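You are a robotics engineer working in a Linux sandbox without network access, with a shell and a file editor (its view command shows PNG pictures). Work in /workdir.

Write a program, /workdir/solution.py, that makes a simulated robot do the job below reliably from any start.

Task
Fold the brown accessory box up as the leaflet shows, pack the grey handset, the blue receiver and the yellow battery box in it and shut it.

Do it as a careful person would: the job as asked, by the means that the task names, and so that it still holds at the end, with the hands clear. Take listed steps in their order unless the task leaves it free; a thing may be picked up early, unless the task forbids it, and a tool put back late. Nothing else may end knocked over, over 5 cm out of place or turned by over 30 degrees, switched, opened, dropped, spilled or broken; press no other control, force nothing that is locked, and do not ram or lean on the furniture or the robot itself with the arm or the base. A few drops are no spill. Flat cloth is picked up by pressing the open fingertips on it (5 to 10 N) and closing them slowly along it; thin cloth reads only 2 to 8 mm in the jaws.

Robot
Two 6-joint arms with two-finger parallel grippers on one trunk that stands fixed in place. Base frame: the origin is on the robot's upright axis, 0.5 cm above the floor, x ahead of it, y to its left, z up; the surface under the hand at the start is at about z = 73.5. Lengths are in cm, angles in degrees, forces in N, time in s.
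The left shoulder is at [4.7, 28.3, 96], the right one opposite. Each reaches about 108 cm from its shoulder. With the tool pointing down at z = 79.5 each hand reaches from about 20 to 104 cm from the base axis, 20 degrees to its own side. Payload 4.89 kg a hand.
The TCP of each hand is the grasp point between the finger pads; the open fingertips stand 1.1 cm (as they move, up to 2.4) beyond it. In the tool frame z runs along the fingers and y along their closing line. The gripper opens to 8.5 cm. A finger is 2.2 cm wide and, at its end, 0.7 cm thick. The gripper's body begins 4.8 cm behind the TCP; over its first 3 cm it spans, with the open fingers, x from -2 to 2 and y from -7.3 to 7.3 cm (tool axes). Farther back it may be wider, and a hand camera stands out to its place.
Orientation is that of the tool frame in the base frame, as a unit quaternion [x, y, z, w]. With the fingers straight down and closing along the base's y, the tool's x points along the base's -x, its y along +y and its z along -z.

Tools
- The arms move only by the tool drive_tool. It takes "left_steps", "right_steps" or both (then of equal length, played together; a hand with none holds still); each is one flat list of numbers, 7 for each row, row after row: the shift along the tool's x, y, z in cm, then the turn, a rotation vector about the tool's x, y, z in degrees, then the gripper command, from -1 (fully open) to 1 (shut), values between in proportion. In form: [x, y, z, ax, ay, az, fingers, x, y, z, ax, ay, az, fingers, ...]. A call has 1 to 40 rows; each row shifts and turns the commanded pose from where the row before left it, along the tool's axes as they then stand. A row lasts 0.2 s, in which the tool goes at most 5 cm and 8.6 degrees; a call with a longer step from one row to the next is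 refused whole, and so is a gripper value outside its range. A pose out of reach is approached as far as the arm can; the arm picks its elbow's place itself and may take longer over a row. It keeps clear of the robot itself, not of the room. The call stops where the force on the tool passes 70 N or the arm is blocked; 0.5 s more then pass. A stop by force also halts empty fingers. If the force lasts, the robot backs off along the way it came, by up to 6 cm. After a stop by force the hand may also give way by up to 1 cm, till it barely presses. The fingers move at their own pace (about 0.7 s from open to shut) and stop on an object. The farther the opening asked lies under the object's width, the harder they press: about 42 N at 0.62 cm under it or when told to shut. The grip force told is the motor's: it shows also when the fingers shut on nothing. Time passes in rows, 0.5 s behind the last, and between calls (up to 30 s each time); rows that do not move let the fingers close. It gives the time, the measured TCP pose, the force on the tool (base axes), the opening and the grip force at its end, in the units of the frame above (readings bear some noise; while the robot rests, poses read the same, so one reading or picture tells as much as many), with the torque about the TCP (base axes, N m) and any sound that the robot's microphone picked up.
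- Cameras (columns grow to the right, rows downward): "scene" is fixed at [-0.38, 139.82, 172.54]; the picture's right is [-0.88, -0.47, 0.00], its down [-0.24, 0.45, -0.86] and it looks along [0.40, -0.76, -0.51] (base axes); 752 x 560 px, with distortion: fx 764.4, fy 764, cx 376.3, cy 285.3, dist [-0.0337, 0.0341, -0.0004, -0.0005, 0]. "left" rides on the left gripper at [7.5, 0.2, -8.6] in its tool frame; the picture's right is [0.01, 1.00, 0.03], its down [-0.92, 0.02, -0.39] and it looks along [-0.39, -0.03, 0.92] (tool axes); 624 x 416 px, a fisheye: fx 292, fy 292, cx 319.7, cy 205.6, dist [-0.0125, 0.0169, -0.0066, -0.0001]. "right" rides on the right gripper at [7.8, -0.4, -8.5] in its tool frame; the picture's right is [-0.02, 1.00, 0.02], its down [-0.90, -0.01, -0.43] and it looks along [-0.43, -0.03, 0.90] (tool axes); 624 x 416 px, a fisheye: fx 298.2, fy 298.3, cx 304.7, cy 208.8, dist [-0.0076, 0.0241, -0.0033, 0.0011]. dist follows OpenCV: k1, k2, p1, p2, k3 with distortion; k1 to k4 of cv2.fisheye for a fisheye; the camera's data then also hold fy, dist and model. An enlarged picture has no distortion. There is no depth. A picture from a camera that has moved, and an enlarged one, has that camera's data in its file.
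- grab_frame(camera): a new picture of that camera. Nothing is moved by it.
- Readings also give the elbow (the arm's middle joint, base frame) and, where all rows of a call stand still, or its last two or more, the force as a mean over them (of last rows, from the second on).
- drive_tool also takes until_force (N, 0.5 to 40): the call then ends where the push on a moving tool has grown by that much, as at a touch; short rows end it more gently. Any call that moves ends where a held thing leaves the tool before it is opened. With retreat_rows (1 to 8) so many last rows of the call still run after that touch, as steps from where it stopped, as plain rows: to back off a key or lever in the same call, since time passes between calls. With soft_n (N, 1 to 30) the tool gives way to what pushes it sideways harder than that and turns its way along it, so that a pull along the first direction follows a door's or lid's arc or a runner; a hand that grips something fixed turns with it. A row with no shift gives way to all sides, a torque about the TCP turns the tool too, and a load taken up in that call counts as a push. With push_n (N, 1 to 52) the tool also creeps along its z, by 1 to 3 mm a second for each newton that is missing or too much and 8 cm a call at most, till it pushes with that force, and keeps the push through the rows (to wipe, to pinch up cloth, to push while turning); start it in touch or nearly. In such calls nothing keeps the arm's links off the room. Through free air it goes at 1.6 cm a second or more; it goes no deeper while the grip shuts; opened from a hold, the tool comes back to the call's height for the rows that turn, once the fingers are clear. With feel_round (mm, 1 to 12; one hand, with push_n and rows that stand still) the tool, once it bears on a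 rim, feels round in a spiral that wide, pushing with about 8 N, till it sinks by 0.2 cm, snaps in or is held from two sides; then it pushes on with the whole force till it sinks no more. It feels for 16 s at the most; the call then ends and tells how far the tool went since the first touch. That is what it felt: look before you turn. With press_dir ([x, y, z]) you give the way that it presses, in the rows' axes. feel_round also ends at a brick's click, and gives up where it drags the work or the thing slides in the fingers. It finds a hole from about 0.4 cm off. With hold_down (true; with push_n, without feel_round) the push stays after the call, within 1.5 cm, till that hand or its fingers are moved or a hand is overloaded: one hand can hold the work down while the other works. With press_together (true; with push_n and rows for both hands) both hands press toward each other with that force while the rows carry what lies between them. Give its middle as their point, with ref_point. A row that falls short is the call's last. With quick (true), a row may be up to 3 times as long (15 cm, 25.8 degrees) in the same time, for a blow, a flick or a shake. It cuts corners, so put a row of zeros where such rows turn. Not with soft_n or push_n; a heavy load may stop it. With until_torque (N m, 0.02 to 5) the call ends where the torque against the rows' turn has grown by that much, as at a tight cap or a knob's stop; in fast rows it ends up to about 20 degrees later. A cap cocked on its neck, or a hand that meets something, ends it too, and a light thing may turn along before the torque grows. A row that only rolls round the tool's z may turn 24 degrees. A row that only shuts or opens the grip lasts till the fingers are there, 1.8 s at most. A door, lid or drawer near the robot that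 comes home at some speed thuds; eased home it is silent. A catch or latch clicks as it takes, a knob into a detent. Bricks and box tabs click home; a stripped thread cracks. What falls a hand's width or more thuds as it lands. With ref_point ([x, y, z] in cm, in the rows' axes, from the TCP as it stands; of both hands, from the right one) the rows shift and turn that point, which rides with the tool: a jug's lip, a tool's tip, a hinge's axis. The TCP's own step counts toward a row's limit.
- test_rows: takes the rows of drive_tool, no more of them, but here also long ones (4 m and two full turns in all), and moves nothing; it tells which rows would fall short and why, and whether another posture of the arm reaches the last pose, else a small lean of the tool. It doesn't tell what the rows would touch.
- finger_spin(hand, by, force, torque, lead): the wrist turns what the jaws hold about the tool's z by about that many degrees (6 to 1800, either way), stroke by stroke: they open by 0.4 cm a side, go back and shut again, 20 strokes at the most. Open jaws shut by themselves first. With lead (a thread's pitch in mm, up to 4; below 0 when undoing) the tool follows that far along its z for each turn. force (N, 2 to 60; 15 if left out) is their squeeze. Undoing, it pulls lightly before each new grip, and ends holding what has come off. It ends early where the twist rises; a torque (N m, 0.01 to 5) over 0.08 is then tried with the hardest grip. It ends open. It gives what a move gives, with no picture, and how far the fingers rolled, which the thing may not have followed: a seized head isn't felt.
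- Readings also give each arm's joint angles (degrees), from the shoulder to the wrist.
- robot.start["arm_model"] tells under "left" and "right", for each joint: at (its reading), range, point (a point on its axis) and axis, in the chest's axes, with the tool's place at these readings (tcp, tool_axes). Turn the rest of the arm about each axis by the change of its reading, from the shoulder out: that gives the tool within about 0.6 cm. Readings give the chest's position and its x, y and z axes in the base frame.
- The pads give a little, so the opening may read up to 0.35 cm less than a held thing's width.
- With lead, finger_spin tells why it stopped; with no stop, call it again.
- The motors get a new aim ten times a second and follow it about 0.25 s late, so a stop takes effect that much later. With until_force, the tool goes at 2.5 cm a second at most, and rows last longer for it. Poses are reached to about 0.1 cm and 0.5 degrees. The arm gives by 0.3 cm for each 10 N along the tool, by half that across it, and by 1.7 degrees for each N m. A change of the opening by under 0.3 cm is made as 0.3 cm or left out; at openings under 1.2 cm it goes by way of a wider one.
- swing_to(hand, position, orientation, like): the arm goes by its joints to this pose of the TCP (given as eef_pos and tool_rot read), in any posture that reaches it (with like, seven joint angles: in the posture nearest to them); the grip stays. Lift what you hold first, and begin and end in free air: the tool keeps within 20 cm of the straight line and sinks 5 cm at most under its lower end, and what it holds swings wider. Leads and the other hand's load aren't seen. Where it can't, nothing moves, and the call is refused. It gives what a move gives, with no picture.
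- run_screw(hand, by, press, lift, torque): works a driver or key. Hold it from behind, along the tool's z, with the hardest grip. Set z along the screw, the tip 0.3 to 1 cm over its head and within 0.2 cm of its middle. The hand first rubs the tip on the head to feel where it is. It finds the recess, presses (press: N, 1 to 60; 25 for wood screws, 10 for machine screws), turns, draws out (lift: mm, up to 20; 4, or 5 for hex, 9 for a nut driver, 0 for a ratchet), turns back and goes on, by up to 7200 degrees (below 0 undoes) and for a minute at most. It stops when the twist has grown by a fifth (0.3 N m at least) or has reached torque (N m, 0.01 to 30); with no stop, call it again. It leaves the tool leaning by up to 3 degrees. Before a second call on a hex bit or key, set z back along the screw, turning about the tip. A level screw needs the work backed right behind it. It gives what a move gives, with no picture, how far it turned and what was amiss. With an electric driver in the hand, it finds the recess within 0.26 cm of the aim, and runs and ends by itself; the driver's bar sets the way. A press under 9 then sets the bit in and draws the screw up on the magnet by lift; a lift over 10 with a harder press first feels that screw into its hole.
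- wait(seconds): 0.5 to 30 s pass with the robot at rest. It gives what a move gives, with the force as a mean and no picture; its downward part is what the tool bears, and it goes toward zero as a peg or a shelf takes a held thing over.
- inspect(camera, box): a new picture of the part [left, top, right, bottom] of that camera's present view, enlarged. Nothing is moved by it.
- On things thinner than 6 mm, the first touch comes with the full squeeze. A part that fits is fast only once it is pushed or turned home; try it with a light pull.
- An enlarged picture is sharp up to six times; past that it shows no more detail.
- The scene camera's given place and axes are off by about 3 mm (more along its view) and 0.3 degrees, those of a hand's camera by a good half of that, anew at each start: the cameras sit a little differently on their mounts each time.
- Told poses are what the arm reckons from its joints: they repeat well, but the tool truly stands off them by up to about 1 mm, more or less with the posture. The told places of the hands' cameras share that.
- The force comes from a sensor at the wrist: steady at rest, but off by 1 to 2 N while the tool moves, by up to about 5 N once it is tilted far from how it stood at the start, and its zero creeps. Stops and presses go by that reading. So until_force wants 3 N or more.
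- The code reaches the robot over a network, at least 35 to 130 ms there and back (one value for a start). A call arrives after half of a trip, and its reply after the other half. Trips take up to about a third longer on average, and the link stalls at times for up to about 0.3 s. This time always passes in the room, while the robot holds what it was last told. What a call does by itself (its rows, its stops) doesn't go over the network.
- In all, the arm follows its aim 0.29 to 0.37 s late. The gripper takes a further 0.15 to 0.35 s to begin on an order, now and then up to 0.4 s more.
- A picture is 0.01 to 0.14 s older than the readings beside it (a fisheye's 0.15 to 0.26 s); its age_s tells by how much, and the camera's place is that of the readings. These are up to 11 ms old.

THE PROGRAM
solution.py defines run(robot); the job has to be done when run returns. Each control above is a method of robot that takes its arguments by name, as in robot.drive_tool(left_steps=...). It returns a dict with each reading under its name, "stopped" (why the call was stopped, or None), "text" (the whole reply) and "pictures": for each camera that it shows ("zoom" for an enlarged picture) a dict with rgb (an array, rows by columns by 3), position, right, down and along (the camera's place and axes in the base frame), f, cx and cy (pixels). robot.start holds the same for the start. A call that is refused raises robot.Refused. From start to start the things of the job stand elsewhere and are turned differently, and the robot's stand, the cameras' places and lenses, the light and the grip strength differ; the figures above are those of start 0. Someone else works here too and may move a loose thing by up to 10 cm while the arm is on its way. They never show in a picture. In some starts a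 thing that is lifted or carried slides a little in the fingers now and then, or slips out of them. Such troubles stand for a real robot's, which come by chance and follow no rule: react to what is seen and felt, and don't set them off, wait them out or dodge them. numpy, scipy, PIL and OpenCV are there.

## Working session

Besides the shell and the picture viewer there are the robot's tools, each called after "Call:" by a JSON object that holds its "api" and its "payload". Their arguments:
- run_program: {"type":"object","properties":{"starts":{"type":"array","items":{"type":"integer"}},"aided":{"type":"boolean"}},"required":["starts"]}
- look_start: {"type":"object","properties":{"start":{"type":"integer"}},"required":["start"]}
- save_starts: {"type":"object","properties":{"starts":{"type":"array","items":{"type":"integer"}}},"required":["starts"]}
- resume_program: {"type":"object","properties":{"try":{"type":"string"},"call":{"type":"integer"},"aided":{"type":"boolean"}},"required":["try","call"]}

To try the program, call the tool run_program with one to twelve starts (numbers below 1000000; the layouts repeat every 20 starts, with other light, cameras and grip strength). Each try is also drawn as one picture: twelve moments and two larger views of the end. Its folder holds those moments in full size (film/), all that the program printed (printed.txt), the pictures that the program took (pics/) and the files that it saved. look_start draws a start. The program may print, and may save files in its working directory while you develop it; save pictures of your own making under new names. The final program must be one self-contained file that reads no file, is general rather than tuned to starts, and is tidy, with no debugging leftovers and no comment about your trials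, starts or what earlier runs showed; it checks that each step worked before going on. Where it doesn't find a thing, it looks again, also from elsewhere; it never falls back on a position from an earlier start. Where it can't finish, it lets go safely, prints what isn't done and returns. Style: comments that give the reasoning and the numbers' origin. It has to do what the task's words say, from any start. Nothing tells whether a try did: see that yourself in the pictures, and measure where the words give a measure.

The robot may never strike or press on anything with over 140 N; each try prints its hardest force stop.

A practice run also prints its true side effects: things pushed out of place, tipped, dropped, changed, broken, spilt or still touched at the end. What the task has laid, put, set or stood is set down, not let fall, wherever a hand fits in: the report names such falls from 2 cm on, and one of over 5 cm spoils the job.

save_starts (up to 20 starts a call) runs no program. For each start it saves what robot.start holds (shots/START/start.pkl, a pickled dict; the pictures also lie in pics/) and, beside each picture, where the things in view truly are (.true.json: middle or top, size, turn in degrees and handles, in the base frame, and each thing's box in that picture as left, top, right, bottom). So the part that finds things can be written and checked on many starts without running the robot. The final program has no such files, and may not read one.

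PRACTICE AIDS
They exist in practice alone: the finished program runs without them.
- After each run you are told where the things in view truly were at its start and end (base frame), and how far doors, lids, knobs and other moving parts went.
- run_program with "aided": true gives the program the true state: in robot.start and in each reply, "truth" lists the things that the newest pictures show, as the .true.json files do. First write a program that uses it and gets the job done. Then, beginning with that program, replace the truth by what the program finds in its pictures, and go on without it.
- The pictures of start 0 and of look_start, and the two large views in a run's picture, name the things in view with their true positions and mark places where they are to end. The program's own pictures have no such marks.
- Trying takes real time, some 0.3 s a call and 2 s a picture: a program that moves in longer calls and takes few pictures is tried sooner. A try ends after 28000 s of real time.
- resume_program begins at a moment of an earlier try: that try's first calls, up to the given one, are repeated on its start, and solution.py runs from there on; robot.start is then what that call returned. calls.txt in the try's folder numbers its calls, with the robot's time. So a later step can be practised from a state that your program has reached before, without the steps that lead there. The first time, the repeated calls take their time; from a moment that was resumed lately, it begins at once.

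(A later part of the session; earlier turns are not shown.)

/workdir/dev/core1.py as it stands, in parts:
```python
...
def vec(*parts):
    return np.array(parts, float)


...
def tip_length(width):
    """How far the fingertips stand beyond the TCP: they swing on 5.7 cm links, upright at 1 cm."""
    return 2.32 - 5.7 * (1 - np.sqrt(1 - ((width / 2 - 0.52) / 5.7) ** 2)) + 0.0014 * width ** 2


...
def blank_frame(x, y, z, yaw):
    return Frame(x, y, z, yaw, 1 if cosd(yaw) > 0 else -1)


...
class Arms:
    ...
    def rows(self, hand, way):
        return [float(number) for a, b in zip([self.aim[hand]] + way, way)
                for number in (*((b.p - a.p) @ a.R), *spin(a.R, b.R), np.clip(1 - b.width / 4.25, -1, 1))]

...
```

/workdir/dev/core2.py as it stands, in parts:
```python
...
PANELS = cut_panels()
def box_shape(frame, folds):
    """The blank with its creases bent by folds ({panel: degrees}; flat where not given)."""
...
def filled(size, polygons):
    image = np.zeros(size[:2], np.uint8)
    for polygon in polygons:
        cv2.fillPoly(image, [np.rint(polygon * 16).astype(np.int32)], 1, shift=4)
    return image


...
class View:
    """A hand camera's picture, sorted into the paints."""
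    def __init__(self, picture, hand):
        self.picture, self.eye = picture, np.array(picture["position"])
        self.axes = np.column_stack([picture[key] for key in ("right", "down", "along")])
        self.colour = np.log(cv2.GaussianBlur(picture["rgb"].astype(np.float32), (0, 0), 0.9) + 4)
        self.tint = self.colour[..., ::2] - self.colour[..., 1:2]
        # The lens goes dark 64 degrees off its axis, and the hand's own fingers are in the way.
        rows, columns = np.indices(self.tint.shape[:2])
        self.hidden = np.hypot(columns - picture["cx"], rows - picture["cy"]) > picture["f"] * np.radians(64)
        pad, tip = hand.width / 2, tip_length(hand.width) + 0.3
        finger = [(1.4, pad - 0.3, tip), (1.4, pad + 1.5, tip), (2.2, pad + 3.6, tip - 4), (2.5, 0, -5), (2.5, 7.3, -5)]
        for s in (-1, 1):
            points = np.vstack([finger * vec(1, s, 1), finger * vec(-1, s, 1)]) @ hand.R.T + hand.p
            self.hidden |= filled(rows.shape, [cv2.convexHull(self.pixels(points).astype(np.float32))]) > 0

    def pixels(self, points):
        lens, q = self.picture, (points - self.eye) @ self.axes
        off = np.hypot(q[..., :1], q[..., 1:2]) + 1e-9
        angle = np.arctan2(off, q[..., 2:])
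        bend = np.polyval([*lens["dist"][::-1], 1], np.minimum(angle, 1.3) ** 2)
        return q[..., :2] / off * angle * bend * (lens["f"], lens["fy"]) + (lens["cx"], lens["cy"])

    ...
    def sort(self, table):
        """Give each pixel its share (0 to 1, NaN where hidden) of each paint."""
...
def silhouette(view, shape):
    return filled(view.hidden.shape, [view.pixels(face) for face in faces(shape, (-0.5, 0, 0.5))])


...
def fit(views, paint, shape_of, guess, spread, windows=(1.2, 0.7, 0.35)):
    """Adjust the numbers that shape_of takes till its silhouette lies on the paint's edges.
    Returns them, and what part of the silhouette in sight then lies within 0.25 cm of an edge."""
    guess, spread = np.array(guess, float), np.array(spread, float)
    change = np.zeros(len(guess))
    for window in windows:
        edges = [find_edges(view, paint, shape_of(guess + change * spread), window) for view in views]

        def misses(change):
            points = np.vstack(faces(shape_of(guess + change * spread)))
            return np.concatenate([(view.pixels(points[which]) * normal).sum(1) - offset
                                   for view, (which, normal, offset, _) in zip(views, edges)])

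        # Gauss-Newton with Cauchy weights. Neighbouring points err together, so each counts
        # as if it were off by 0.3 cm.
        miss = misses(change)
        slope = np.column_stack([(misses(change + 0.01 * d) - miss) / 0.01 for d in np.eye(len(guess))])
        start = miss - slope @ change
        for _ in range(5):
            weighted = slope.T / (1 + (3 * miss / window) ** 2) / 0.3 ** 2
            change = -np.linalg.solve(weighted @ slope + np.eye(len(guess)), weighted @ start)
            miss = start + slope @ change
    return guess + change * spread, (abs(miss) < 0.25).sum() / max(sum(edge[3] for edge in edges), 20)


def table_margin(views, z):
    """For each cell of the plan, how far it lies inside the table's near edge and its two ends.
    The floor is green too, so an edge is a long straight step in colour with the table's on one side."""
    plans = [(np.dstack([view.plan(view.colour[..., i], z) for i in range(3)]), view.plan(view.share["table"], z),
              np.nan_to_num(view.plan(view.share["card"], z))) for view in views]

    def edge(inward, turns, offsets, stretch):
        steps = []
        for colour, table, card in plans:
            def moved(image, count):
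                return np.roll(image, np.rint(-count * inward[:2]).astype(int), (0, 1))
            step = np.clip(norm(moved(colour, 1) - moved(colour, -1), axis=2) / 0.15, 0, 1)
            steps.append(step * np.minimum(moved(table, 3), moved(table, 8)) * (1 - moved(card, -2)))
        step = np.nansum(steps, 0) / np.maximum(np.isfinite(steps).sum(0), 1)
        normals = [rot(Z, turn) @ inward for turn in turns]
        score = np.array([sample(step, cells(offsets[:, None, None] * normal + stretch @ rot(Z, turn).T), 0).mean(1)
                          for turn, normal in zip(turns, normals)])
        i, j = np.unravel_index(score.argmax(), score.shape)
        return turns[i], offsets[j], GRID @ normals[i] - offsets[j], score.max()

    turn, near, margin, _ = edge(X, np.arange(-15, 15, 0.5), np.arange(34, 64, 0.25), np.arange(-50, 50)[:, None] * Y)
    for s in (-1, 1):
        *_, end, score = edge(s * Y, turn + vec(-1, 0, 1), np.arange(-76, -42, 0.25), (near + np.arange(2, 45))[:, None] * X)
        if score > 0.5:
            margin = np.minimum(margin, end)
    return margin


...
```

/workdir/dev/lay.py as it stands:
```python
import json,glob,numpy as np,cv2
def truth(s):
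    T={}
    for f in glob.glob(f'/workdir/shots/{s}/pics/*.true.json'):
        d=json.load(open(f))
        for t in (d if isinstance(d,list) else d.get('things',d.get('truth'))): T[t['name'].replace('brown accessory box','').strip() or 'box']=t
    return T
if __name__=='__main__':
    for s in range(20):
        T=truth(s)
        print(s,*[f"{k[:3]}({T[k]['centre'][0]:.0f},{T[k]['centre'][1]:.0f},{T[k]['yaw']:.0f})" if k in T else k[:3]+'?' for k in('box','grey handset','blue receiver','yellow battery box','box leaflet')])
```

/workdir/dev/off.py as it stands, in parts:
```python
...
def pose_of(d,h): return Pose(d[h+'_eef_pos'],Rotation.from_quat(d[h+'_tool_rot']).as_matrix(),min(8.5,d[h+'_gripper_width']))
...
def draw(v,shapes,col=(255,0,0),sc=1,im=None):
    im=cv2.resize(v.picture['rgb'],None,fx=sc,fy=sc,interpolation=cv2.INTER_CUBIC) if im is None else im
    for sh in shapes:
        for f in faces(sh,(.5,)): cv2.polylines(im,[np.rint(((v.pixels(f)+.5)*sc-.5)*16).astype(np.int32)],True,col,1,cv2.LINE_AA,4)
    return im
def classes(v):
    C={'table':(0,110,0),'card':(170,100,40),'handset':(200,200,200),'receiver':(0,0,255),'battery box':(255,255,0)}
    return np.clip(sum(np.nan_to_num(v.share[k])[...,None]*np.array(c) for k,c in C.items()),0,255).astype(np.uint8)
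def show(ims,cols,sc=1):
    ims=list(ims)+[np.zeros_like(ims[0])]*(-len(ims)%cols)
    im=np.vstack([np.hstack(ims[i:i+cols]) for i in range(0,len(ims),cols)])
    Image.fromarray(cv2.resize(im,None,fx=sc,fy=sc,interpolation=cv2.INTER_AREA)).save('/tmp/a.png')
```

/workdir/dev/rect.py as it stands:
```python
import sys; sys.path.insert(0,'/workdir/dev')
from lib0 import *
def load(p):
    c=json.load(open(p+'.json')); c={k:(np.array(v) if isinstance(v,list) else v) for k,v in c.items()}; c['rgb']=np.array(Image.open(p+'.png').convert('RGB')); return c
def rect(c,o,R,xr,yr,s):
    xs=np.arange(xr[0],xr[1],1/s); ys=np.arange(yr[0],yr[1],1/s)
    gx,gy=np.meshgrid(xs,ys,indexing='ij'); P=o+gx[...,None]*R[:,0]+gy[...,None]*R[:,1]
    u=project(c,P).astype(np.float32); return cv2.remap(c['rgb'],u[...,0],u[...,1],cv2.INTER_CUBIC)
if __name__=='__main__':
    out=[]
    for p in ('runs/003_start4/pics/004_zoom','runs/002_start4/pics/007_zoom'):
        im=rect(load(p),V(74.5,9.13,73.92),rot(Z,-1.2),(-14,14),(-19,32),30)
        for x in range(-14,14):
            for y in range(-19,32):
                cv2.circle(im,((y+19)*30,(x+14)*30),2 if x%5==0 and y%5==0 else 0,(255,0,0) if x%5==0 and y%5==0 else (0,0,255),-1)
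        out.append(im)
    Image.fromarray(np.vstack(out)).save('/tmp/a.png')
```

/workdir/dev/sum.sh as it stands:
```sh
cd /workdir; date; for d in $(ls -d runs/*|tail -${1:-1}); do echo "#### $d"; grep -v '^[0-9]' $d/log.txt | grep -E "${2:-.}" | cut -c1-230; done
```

Call:
{"api": "run_program", "payload": {"starts": [20,9,10], "aided": true}}

```text
start 20: the program ran to its end; ended at 19 s after 18 calls; force stops 0; side effects: none; picture: runs/031_start20/film.png
truly, at the start (base frame, cm): brown accessory box middle [72.9, -0.5, 74.9], turned -6.0 degrees; grey handset middle [77.3, -34.2, 75.7], turned 154.0 degrees; brown accessory box inside top [72.9, -0.3, 75.1], turned -6.0 degrees; blue receiver middle [63.0, -35.9, 76.0], turned -40.0 degrees; yellow battery box middle [67.3, 46.1, 75.6], turned -159.0 degrees; brown accessory box left back ear middle [63.3, 10.7, 74.9], turned to 0.0 degrees (shut 90.0, open 0.0); brown accessory box left lid wing middle [65.3, 20.6, 74.9], turned to 0.0 degrees (shut 90.0, open 0.0); brown accessory box left side middle [62.2, 0.6, 74.9], turned to 0.0 degrees (shut 90.0, open 0.0); brown accessory box lid middle [75.0, 19.3, 74.9], turned to 0.0 degrees (shut 90.0, open 0.0); brown accessory box back wall middle [74.0, 9.7, 74.9], turned to -0.0 degrees (shut 90.0, open 0.0); brown accessory box left front ear middle [61.2, -9.7, 74.9], turned to -0.0 degrees (shut 90.0, open 0.0); brown accessory box lid flap middle [76.0, 28.5, 74.9], turned to 0.0 degrees (shut 90.0, open 0.0); brown accessory box inner wall middle [71.3, -15.4, 74.9], turned to 0.0 degrees (shut 90.0, open 0.0); brown accessory box wall top middle [71.6, -13.1, 74.9], turned to 0.0 degrees (shut 90.0, open 0.0); brown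 accessory box front wall middle [71.8, -10.7, 74.9], turned to -0.0 degrees (shut 90.0, open 0.0); brown accessory box right lid wing middle [84.7, 18.5, 74.9], turned to 0.0 degrees (shut 90.0, open 0.0)
truly, at the end (base frame, cm): brown accessory box middle [72.9, -0.5, 74.9], turned -6.0 degrees; grey handset middle [77.3, -34.2, 75.7], turned 154.0 degrees; brown accessory box inside top [72.9, -0.3, 75.1], turned -6.0 degrees; blue receiver middle [63.0, -35.9, 76.0], turned -40.0 degrees; yellow battery box middle [67.3, 46.1, 75.6], turned -159.0 degrees
truly, parts that move: brown accessory box left back ear turns from 90 (shut) to 0 (open) degrees: 0 at the start, 0 to 0 on the way, 0 at the end; brown accessory box left lid wing turns from 90 (shut) to 0 (open) degrees: 0 at the start, 0 to 0 on the way, 0 at the end; brown accessory box left side turns from 90 (shut) to 0 (open) degrees: 0 at the start, 0 to 0 on the way, 0 at the end; brown accessory box lid turns from 90 (shut) to 0 (open) degrees: 0 at the start, 0 to 0 on the way, 0 at the end; brown accessory box back wall turns from 90 (shut) to 0 (open) degrees: -0 at the start, -0 to -0 on the way, -0 at the end; brown accessory box left front ear turns from 90 (shut) to 0 (open) degrees: -0 at the start, -0 to -0 on the way, -0 at the end; brown accessory box lid flap turns from 90 (shut) to 0 (open) degrees: 0 at the start, 0 to 0 on the way, 0 at the end; brown accessory box inner wall turns from 90 (shut) to 0 (open) degrees: 0 at the start, 0 to 0 on the way, 0 at the end

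start 9: the program ran to its end; ended at 22 s after 18 calls; force stops 0; side effects: none; picture: runs/031_start9/film.png
truly, at the start (base frame, cm): brown accessory box middle [70.5, -13.0, 73.6], turned 123.0 degrees; grey handset middle [75.7, -40.9, 74.4], turned 17.0 degrees; brown accessory box inside top [70.4, -13.1, 73.7], turned 123.0 degrees; blue receiver middle [59.2, -40.1, 74.7], turned 90.0 degrees; yellow battery box middle [66.9, 7.8, 74.2], turned -5.0 degrees; brown accessory box lid flap middle [46.1, -29.0, 73.6], turned to 0.0 degrees (shut 90.0, open 0.0); brown accessory box left lid wing middle [59.0, -32.2, 73.6], turned to 0.0 degrees (shut 90.0, open 0.0); brown accessory box lid middle [53.9, -23.9, 73.6], turned to 0.0 degrees (shut 90.0, open 0.0); brown accessory box right lid wing middle [48.3, -15.9, 73.6], turned to 0.0 degrees (shut 90.0, open 0.0); brown accessory box left back ear middle [67.9, -27.5, 73.6], turned to 0.0 degrees (shut 90.0, open 0.0); brown accessory box right side middle [64.7, -4.0, 73.6], turned to 0.0 degrees (shut 90.0, open 0.0); brown accessory box back wall middle [62.0, -18.6, 73.6], turned to -0.0 degrees (shut 90.0, open 0.0); brown accessory box right front ear middle [73.4, 1.7, 73.6], turned to -0.0 degrees (shut 90.0, open 0.0); brown accessory box right back ear middle [56.2, -9.6, 73.6], turned to 0.0 degrees (shut 90.0, open 0.0)
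truly, at the end (base frame, cm): brown accessory box middle [70.5, -13.0, 73.6], turned 123.0 degrees; grey handset middle [75.7, -40.9, 74.4], turned 17.0 degrees; brown accessory box inside top [70.4, -13.1, 73.7], turned 123.0 degrees; blue receiver middle [59.2, -40.1, 74.7], turned 90.0 degrees; yellow battery box middle [66.9, 7.8, 74.2], turned -5.0 degrees; brown accessory box left lid wing middle [59.0, -32.2, 73.6], turned to 0.0 degrees (shut 90.0, open 0.0)
truly, parts that move: brown accessory box lid flap turns from 90 (shut) to 0 (open) degrees: 0 at the start, 0 to 0 on the way, 0 at the end; brown accessory box left lid wing turns from 90 (shut) to 0 (open) degrees: 0 at the start, 0 to 0 on the way, 0 at the end; brown accessory box lid turns from 90 (shut) to 0 (open) degrees: 0 at the start, 0 to 0 on the way, 0 at the end; brown accessory box right lid wing turns from 90 (shut) to 0 (open) degrees: 0 at the start, 0 to 0 on the way, 0 at the end; brown accessory box left back ear turns from 90 (shut) to 0 (open) degrees: 0 at the start, 0 to 0 on the way, 0 at the end; brown accessory box right side turns from 90 (shut) to 0 (open) degrees: 0 at the start, 0 to 0 on the way, 0 at the end; brown accessory box back wall turns from 90 (shut) to 0 (open) degrees: -0 at the start, -0 to -0 on the way, -0 at the end; brown accessory box right front ear turns from 90 (shut) to 0 (open) degrees: -0 at the start, -0 to -0 on the way, -0 at the end

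start 10: the program ran to its end; ended at 491 s after 298 calls; force stops 0; side effects: none; picture: runs/031_start10/film.png
truly, at the start (base frame, cm): brown accessory box middle [58.3, 6.8, 74.3], turned -1.0 degrees; grey handset middle [80.9, -5.7, 75.1], turned -132.0 degrees; brown accessory box inside top [58.3, 6.9, 74.4], turned -1.0 degrees; blue receiver middle [68.0, -32.4, 75.4], turned 96.0 degrees; yellow battery box middle [55.0, 44.6, 74.9], turned -158.0 degrees; brown accessory box lid middle [58.7, 26.7, 74.3], turned to 0.0 degrees (shut 90.0, open 0.0); brown accessory box back wall middle [58.5, 17.0, 74.3], turned to -0.0 degrees (shut 90.0, open 0.0); brown accessory box left lid wing middle [49.0, 27.2, 74.3], turned to 0.0 degrees (shut 90.0, open 0.0); brown accessory box left back ear middle [47.8, 17.2, 74.3], turned to 0.0 degrees (shut 90.0, open 0.0); brown accessory box right lid wing middle [68.5, 26.7, 74.3], turned to 0.0 degrees (shut 90.0, open 0.0); brown accessory box right back ear middle [69.2, 16.7, 74.3], turned to 0.0 degrees (shut 90.0, open 0.0); brown accessory box lid flap middle [59.0, 35.9, 74.3], turned to 0.0 degrees (shut 90.0, open 0.0); box leaflet middle [84.1, 26.1, 87.4], turned -80.0 degrees; brown accessory box left side middle [47.6, 7.0, 74.3], turned to 0.0 degrees (shut 90.0, open 0.0); brown accessory box inner wall middle [57.9, -8.2, 74.3], turned to 0.0 degrees (shut 90.0, open 0.0); brown accessory box right side middle [69.0, 6.5, 74.3], turned to 0.0 degrees (shut 90.0, open 0.0)
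truly, at the end (base frame, cm): brown accessory box middle [63.5, -7.5, 74.3], turned 8.0 degrees; brown accessory box lid flap middle [64.5, -14.3, 79.9], turned to 85.8 degrees (shut 90.0, open 0.0); brown accessory box wall top middle [64.6, -15.3, 78.4], turned to 89.6 degrees (shut 90.0, open 0.0); brown accessory box lid middle [63.4, -6.5, 79.9], turned to 82.6 degrees (shut 90.0, open 0.0); brown accessory box inner wall middle [64.6, -14.9, 76.4], turned to 89.4 degrees (shut 90.0, open 0.0); brown accessory box front wall middle [64.7, -15.6, 76.3], turned to 89.2 degrees (shut 90.0, open 0.0); brown accessory box left lid wing middle [55.4, -8.2, 78.5], turned to 89.8 degrees (shut 90.0, open 0.0); brown accessory box right lid wing middle [71.6, -5.9, 78.5], turned to 89.7 degrees (shut 90.0, open 0.0); brown accessory box left side middle [54.9, -8.7, 76.3], turned to 89.2 degrees (shut 90.0, open 0.0); brown accessory box back wall middle [62.4, 0.8, 76.3], turned to 85.6 degrees (shut 90.0, open 0.0); brown accessory box right side middle [72.1, -6.3, 76.3], turned to 89.1 degrees (shut 90.0, open 0.0); brown accessory box left back ear middle [56.2, -0.6, 76.3], turned to 89.1 degrees (shut 90.0, open 0.0); box leaflet middle [84.1, 26.1, 87.4], turned -80.0 degrees
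truly, parts that move: brown accessory box lid turns from 90 (shut) to 0 (open) degrees: 0 at the start, -0.8 to 82.6 on the way, 82.6 at the end; brown accessory box back wall turns from 90 (shut) to 0 (open) degrees: -0 at the start, -0.1 to 90.6 on the way, 85.6 at the end; brown accessory box left lid wing turns from 90 (shut) to 0 (open) degrees: 0 at the start, 0 to 159.7 on the way, 89.8 at the end; brown accessory box left back ear turns from 90 (shut) to 0 (open) degrees: 0 at the start, -68.3 to 149.1 on the way, 89.1 at the end; brown accessory box right lid wing turns from 90 (shut) to 0 (open) degrees: 0 at the start, 0 to 154.9 on the way, 89.7 at the end; brown accessory box right back ear turns from 90 (shut) to 0 (open) degrees: 0 at the start, -70.5 to 152.3 on the way, 89.1 at the end; brown accessory box lid flap turns from 90 (shut) to 0 (open) degrees: 0 at the start, 0 to 104.9 on the way, 85.8 at the end; brown accessory box left side turns from 90 (shut) to 0 (open) degrees: 0 at the start, 0 to 157.5 on the way, 89.2 at the end
```

```bash
cd /workdir && sh dev/sum.sh 3
```

```text
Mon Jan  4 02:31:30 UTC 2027
#### runs/031_start10
  blank [58.01  6.86 74.04 -1.44] 0.94 0.73
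  item handset [80.85 -5.66 74.09 48.85] 0.87 0.77
  item receiver [ 67.72 -32.51  74.02  95.41] 0.75 0.58
  item battery box [54.83 44.64 74.03 20.96] 0.81 0.68
== 8 8s survey at [58.3  6.8] -1.0 err [-0.29  0.06 -0.09] -0.4 
  box match 0.91
== 12 14s located at [58.3  6.8] -1.0 err [ 0.04 -0.03 -0.09] -0.4 
  confirm [0.01 0.07 0.  ] 0.06 0.88
== 18 21s felt at [58.3  6.8] -1.0 err [ 0.04 -0.03  0.06] -0.4 
  goal [63.   -4.   74.18] 8 ['handset']
  item handset [80.83 -5.67 74.18 48.42] 0.91 1.0
  set down [ 0.04 -0.01  0.08] [-0.2 -0.2  0.4]
  confirm [-0.21  0.04  0.  ] -0.08 0.84
  box match 0.95
== 47 70s located at [62.  -0.7] 6.0 err [ 0.   -0.03  0.06] 0.0 
  goal [63.   -4.   74.18] 8 []
  confirm [-0.11  0.11  0.  ] 0.23 0.81
  box match 0.96
== 59 86s located at [62.8 -2.7] 8.0 err [-0.08 -0.08  0.06] -0.5 
  goal [62.72 -2.78 74.18] 7.511488597854822 []
  confirm [-0.07 -0.06  0.  ] 0.3 0.79
   down [-0.02 -0.02 -0.13] slip [0.23 0.03 0.  ] F [-10.1  -0.2  10.9]
   down [-0.03 -0.01 -0.13] slip [ 0.09  0.01 -0.  ] F [ 9.8 -0.4 10.1]
  box match 0.84
== 86 136s located at [62.5 -2.5] 8.0 err [ 0.05 -0.01  0.06] -0.6 LS90 RS90 LF-34 RF-36 LB-34 RB-36
  confirm [ 0.   -0.12  0.  ] 0.26 0.57
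  confirm [0.01 0.2  0.  ] -0.18 0.66
  box match 0.96
== 118 198s located at [62.5 -2.5] 8.0 err [-0.06 -0.03  0.06] -0.7 LS85 RS84 LF88 RF85 LB86 RB87
  confirm [ 0.04 -0.08  0.  ] -0.06 0.94
   down [-0.03 -0.01 -0.13] slip [-0.01  0.06  0.  ] F [ 2.  -7.   6.9]
  box match 1.0
== 154 250s located at [62.7 -2.6] 7.0 err [-0.07  0.05  0.06] -0.2 LS89 RS89 LF90 RF90 LB86 RB87 FW89 WT90 IW89
  confirm [-0.05  0.01  0.  ] -0.04 0.98
   down [-0.03  0.01 -0.13] slip [-0.3  -0.04  0.  ] F [ 9.2 -0.6  9.9]
   down [-0.03  0.01 -0.13] slip [-0. -0. -0.] F [-11.1   1.9  12.4]
   down [-0.05  0.02 -0.23] slip [ 0.04 -0.36  0.  ] F [ 0.8  8.3 10.8]
  box match 0.94
== 191 319s located at [62.5 -2.9] 6.0 err [-0.01  0.01  0.06] -0.0 LS89 RS89 LF90 RF90 LB86 RB87 FW89 WT90 IW89 LW93 RW90 FL46
  item handset [ 82.12 -38.48  74.18  89.77] 0.95 1.0
  set down [ 0.08 -0.09 -0.14] [0.5 0.1 0. ]
  item receiver [ 67.94 -32.36  74.18  95.54] 0.86 1.0
  set down [0.04 0.15 0.16] [ 0.6 -0.1  0.2]
  item battery box [54.76 44.61 74.18 21.33] 0.9 1.0
  set down [-0.02  0.04  0.  ] [ 0.6 -1.1  0.1]
  box match 0.96
== 243 406s located at [62.5 -2.9] 6.0 err [0.   0.   0.06] 0.0 LS89 RS89 LF90 RF90 LB86 RB87 FW89 WT90 IW89 LW93 RW90 FL46
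  confirm [-0.19 -0.11  0.  ] 0.41 0.99
  box match 0.21
== 266 450s located at [62.7 -2.9] 8.0 err [ 0.65 -4.6   0.06] 1.3 LS89 RS89 LF90 RF90 LB86 RB87 FW89 WT90 IW89 BW44 LID15 LW90 RW90 FL46
  confirm [-0.21  0.5   0.  ] -0.92 0.22
  box match 0.69
== 296 491s located at [63.5 -7.5] 8.0 err [-0.07  0.36  0.06] -0.5 LS89 RS89 LF90 RF90 LB89 RB89 FW89 WT90 IW89 BW86 LID83 LW90 RW90 FL86
#### runs/031_start20
  blank [ 72.83  -0.52  74.85 354.3 ] 0.82 0.64
  item handset [ 77.21 -34.16  74.82 153.25] 0.76 0.49
  item receiver [ 63.03 -35.83  74.8  139.75] 0.68 0.59
  item battery box [66.79 46.08 74.84 20.1 ] 0.91 0.78
  blank [ 72.37  -0.48  74.98 353.86] 0.95 0.66
  item handset [ 77.13 -34.14  74.93 152.89] 0.77 0.49
  item receiver [ 63.06 -35.84  74.92 139.68] 0.68 0.56
  item battery box [66.77 46.04 74.96 19.96] 0.86 0.74
  blank [ 72.42  -0.49  74.93 353.97] 0.95 0.63
  item handset [ 77.18 -34.19  74.88 153.35] 0.76 0.47
  item receiver [ 63.06 -35.87  74.87 139.87] 0.68 0.61
  item battery box [66.74 46.13 74.91 20.09] 0.86 0.78
TROUBLE 16 the blank and the three items were not all found 
#### runs/031_start9
  blank [ 70.49 -13.04  73.43 123.17] 0.96 0.85
  item handset [ 76.09 -41.48  73.44  17.24] 0.72 0.44
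  item receiver [ 59.09 -40.25  73.41  90.39] 0.78 0.77
  item battery box [ 66.81   7.92  73.41 172.68] 0.87 0.68
  blank [ 70.47 -13.03  73.41 123.21] 0.96 0.84
  item handset [ 75.99 -41.27  73.43  16.96] 0.72 0.44
  item receiver [ 59.06 -40.25  73.4   90.45] 0.78 0.77
  item battery box [ 66.81   7.91  73.39 172.67] 0.87 0.71
  blank [ 70.44 -13.02  73.46 123.15] 0.96 0.83
  item handset [ 75.97 -41.14  73.49  17.05] 0.72 0.39
  item receiver [ 58.99 -40.23  73.44  90.34] 0.79 0.82
  item battery box [ 66.9    7.95  73.46 172.11] 0.81 0.67
TROUBLE 16 the blank and the three items were not all found 
```

```bash
cd /workdir && ls runs/031_start10/pics | head -4 && cat >> dev/off.py <<'E'
from rect import load
def looks(run):
    d=glob.glob(f'/workdir/runs/{run}')[0]; L=pickle.load(open(d+'/looks.pkl','rb'))
    P=[p[:-4] for p in sorted(glob.glob(d+'/pics/*.png')) if p.endswith(('left.png','right.png')) and not os.path.basename(p).startswith('000')]
    for l in L: l['pics']=[P.pop(0) for h in l['hands']]
    return L
def views_of(l): return [View(load(p),pose_of(l['now'],h)).sort(l['tints'][h]) for p,h in zip(l['pics'],l['hands'])]
def true_box(l):
    T=l['T']; b=T['box']; f=blank_frame(*b['centre'][:2],(b['foot_top_z'][0]+b['centre'][2]-.15)/2,b['yaw']); N={'left':'near','right':'far'} if f.mirror>0 else {'left':'far','right':'near'}
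    folds={}
    for k,t in T.items():
        if 'now' in t:
            n={'front wall':'front','wall top':'top','inner wall':'inner','back wall':'back','lid flap':'flap'}.get(k,k).replace('lid wing','wing')
            folds[' '.join(N.get(w,w) for w in n.split())]=t['now']
    return f,folds
def log(*a): print(*a)
E
cat > dev/t5.py <<'E'
from off import *
L=looks(sys.argv[1]); print([(i,l['who'][:6]) for i,l in enumerate(L)])
ims=[]
for i in map(int,sys.argv[2:]):
    for v,h in zip(views_of(L[i]),L[i]['hands']): ims+=[v.picture['rgb'],draw(v,[box_shape(*true_box(L[i]))] if 'box' in L[i]['T'] else [],im=classes(v))]
show(ims,4,.66)
E
python3 dev/t5.py 031_start10 11 14 16 28 32
```

```text
000_left.json
000_left.png
000_right.json
000_right.png
[(0, 'look_a'), (1, 'look_a'), (2, 'locate'), (3, 'feel_t'), (4, 'pick'), (5, 'carry'), (6, 'slide'), (7, 'locate'), (8, 'slide'), (9, 'locate'), (10, 'fold_s'), (11, 'locate'), (12, 'fold_e'), (13, 'fold_e'), (14, 'locate'), (15, 'roll_f'), (16, 'locate'), (17, 'fold_l'), (18, 'locate'), (19, 'pick'), (20, 'carry'), (21, 'pick'), (22, 'carry'), (23, 'pick'), (24, 'carry'), (25, 'locate'), (26, 'raise_'), (27, 'raise_'), (28, 'locate'), (29, 'tuck'), (30, 'tuck'), (31, 'locate')]Traceback (most recent call last):
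  File "/workdir/dev/t5.py", line 5, in <module>
    for v,h in zip(views_of(L[i]),L[i]['hands']): ims+=[v.picture['rgb'],draw(v,[box_shape(*true_box(L[i]))] if 'box' in L[i]['T'] else [],im=classes(v))]
                            ~^^^
IndexError: list index out of range
```

View /tmp/a.png

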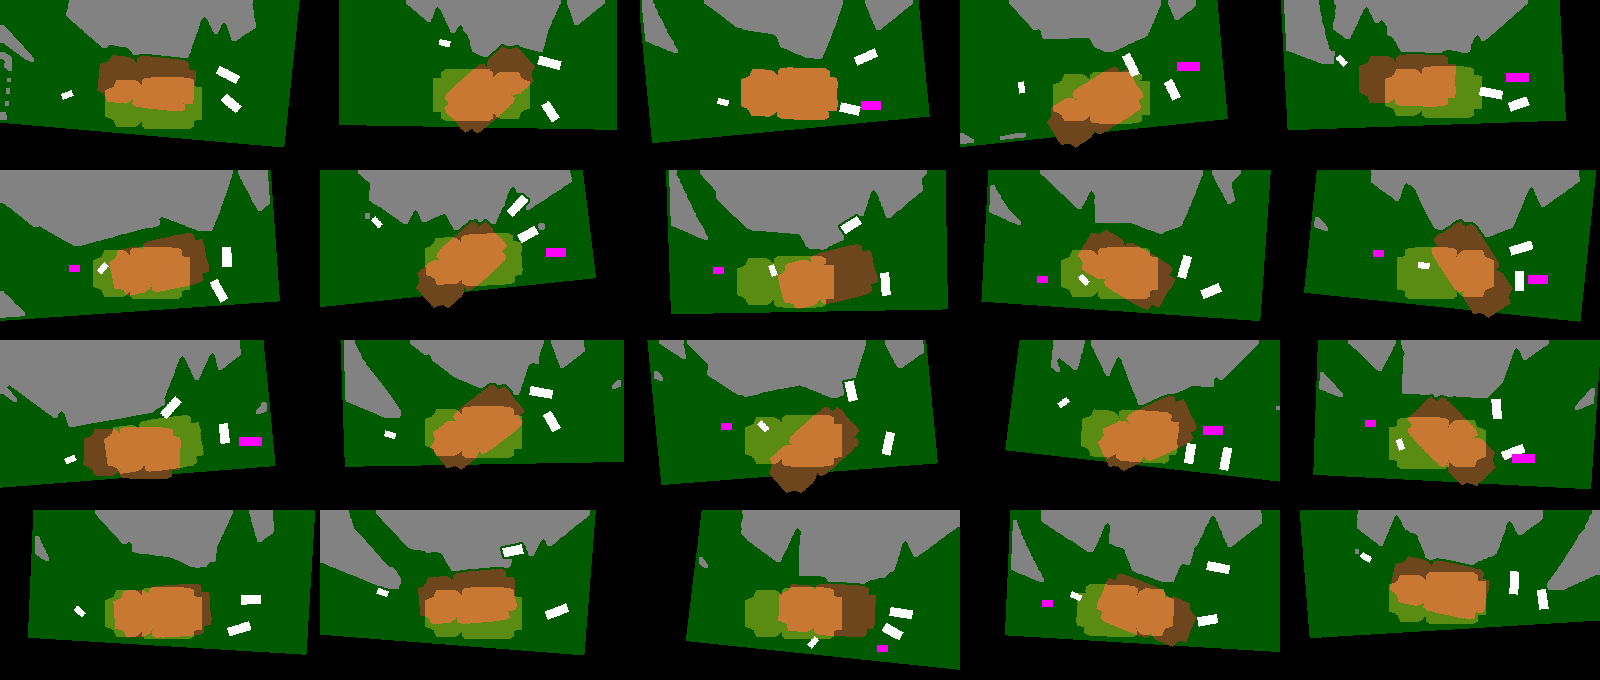

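```bash
cd /workdir && rm /tmp/a.png; python3 dev/t5.py 031_start10 11 14 25 28 31 >/dev/null
```

```text
(no output)
```

View /tmp/a.png

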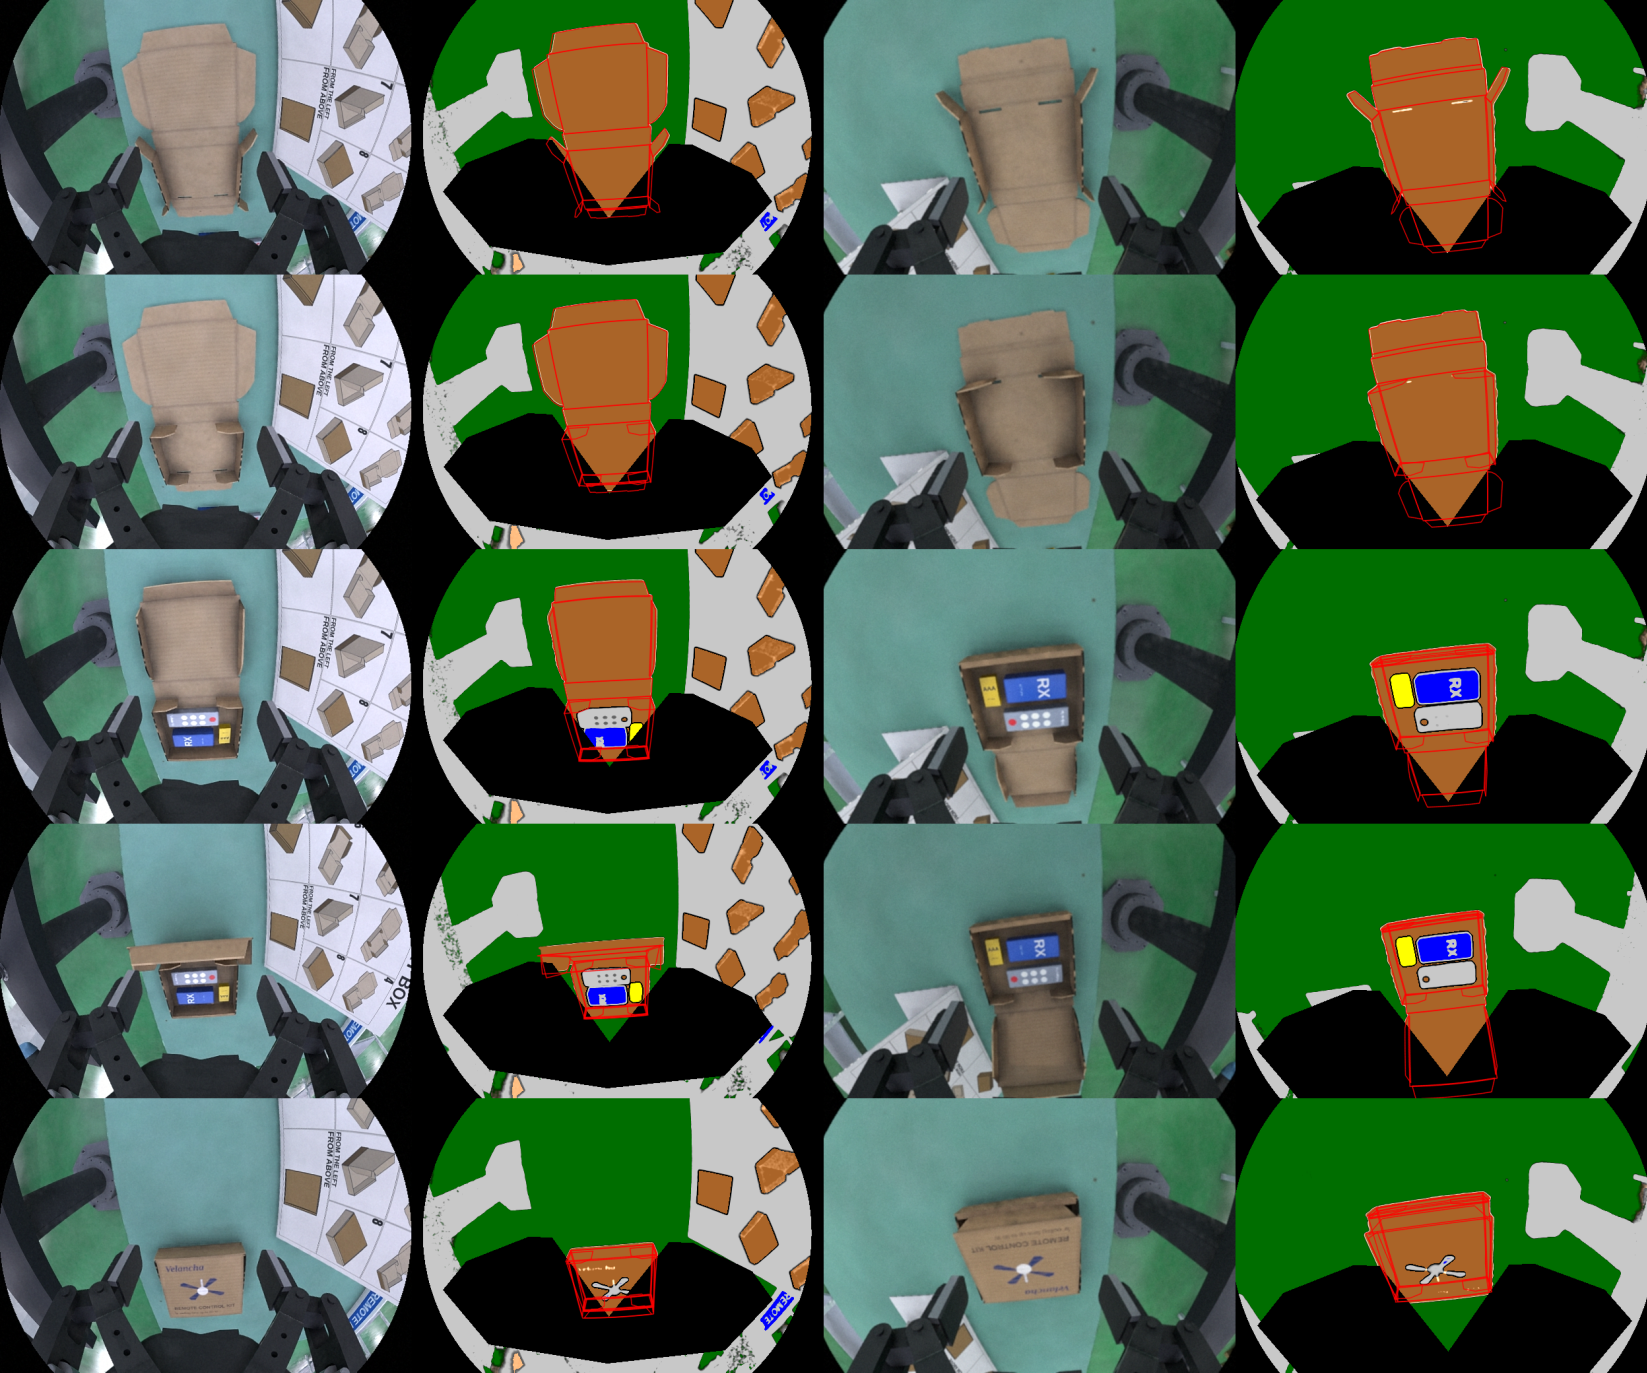

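```bash
cd /workdir && grep -h heard runs/031_start10/log.txt | cut -c1-200; python3 - <<'E'
import json
for l in open('runs/031_start10/truth.jsonl'):
    r=json.loads(l)['r']
    if 'heard' in r.get('text',''): print({k:v for k,v in r.items() if 'hear' in k or 'sound' in k})
s=open('dev/core2.py').read()
a=s.index("        pad, tip = hand.width"); b=s.index("    def pixels")
s=s[:a]+'''        pad, tip = hand.width / 2, tip_length(hand.width) + 0.2
        pads = [(1.3, y, z) for y in (pad - 0.2, pad + 1.5) for z in (tip, tip - 4.2)]
        links = [(2.1, pad, tip - 3.8), (2.1, pad + 3.4, tip - 3.8), (2.1, 7.3, -7), (2.1, 0, -7)]
        palm = [(2.2, y, z) for y in (0, 4) for z in (-4.4, -8)]
        for part, s in product((pads, links, palm), (-1, 1)):
            points = np.vstack([part * vec(1, s, 1), part * vec(-1, s, 1)]) @ hand.R.T + hand.p
            self.hidden |= filled(rows.shape, [cv2.convexHull(self.pixels(points).astype(np.float32))]) > 0

'''+s[b:]
s=s.replace('''def table_margin(''','''def measure_fold(views, frame, folds, name):
    """The angle of one crease whose silhouette covers most card and least table. Where the panel
    stands in front of other card no angle is better than another, and the expected one is kept."""
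    def mismatch(angle):
        shape = box_shape(frame, {**folds, name: angle})
        wrong = sum(np.nansum(1 - 2 * view.share["card"][silhouette(view, shape) > 0]) for view in views)
        return wrong + 2 * abs(angle - folds[name])

    return min(range(-60 if "ear" in name else 0, 121, 5), key=mismatch)


def table_margin(''')
s=s.replace("(abs(miss) < 0.25).sum()","(abs(miss) < 0.3).sum()").replace("within 0.25 cm","within 0.3 cm")
open('dev/core2.py','w').write(s)
E
cat > dev/t6.py <<'E'
from off import *
L=looks(sys.argv[1]); ims=[]
for i,l in enumerate(L):
    if l['who']=='locate_box' and i>8:
        V=views_of(l); f,F=true_box(l); t0=time.time()
        p,m=fit(V,'card',lambda p:box_shape(blank_frame(p[0],p[1],l['z'],p[2]),l['folds']),(*f.origin[:2],f.yaw),(1,1,3)); g=blank_frame(p[0],p[1],l['z'],p[2])
        print(i,round(m,2),*[f"{''.join(w[0] for w in n.split()) if ' ' in n else n}{F.get(n,0):.0f}/{measure_fold(V,g,{**l['folds'],n:l['folds'].get(n,47 if n=='flap' else 90)},n)}" for n in PANELS if n not in('top','inner')],round(time.time()-t0,1))
for i in(4,20,24,12,6,25):
    v=views_of(L[i])[0]; im=v.picture['rgb'].copy(); im[v.hidden^ndimage.binary_erosion(v.hidden)]=(255,0,0); ims.append(im)
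show(ims,3,.8)
E
python3 dev/t6.py 031_start10
```

```text
146 roll_front 239s lF[1.4 3.0 24.8] w0.0 LS89 RS89 WT82 IW98 heard: click, click
{'heard': 'click, click'}
9 0.99 front0/0 back-0/0 lid0/0 flap0/0 ns0/0 nw0/-5 nfe0/0 nbe0/0 fs0/0 fw0/0 ffe0/0 fbe0/0 1.4
11 0.8 front0/0 back0/0 lid-0/0 flap0/15 ns90/90 nw0/-5 nfe-34/-35 nbe-34/-30 fs90/90 fw0/0 ffe-36/-40 fbe-36/-35 1.4
14 0.99 front0/0 back-0/0 lid-0/0 flap0/0 ns85/85 nw0/-5 nfe88/85 nbe86/85 fs84/85 fw0/0 ffe85/85 fbe87/85 1.4
16 0.99 front89/90 back-0/0 lid0/0 flap0/0 ns89/90 nw0/-5 nfe90/85 nbe86/85 fs89/90 fw0/0 ffe90/85 fbe87/85 1.4
18 0.98 front89/90 back-0/0 lid0/0 flap46/45 ns89/90 nw93/95 nfe90/85 nbe86/85 fs89/90 fw90/90 ffe90/85 fbe87/85 1.4
25 1.0 front89/90 back0/0 lid-0/0 flap46/45 ns89/90 nw93/95 nfe90/85 nbe86/85 fs89/90 fw90/90 ffe90/85 fbe87/85 1.4
28 0.66 front89/95 back44/40 lid15/10 flap46/25 ns89/90 nw90/95 nfe90/85 nbe86/85 fs89/90 fw90/95 ffe90/85 fbe87/85 1.4
31 0.79 front89/75 back86/90 lid83/80 flap86/60 ns89/90 nw90/90 nfe90/80 nbe89/85 fs89/90 fw90/90 ffe90/80 fbe89/85 1.4
```

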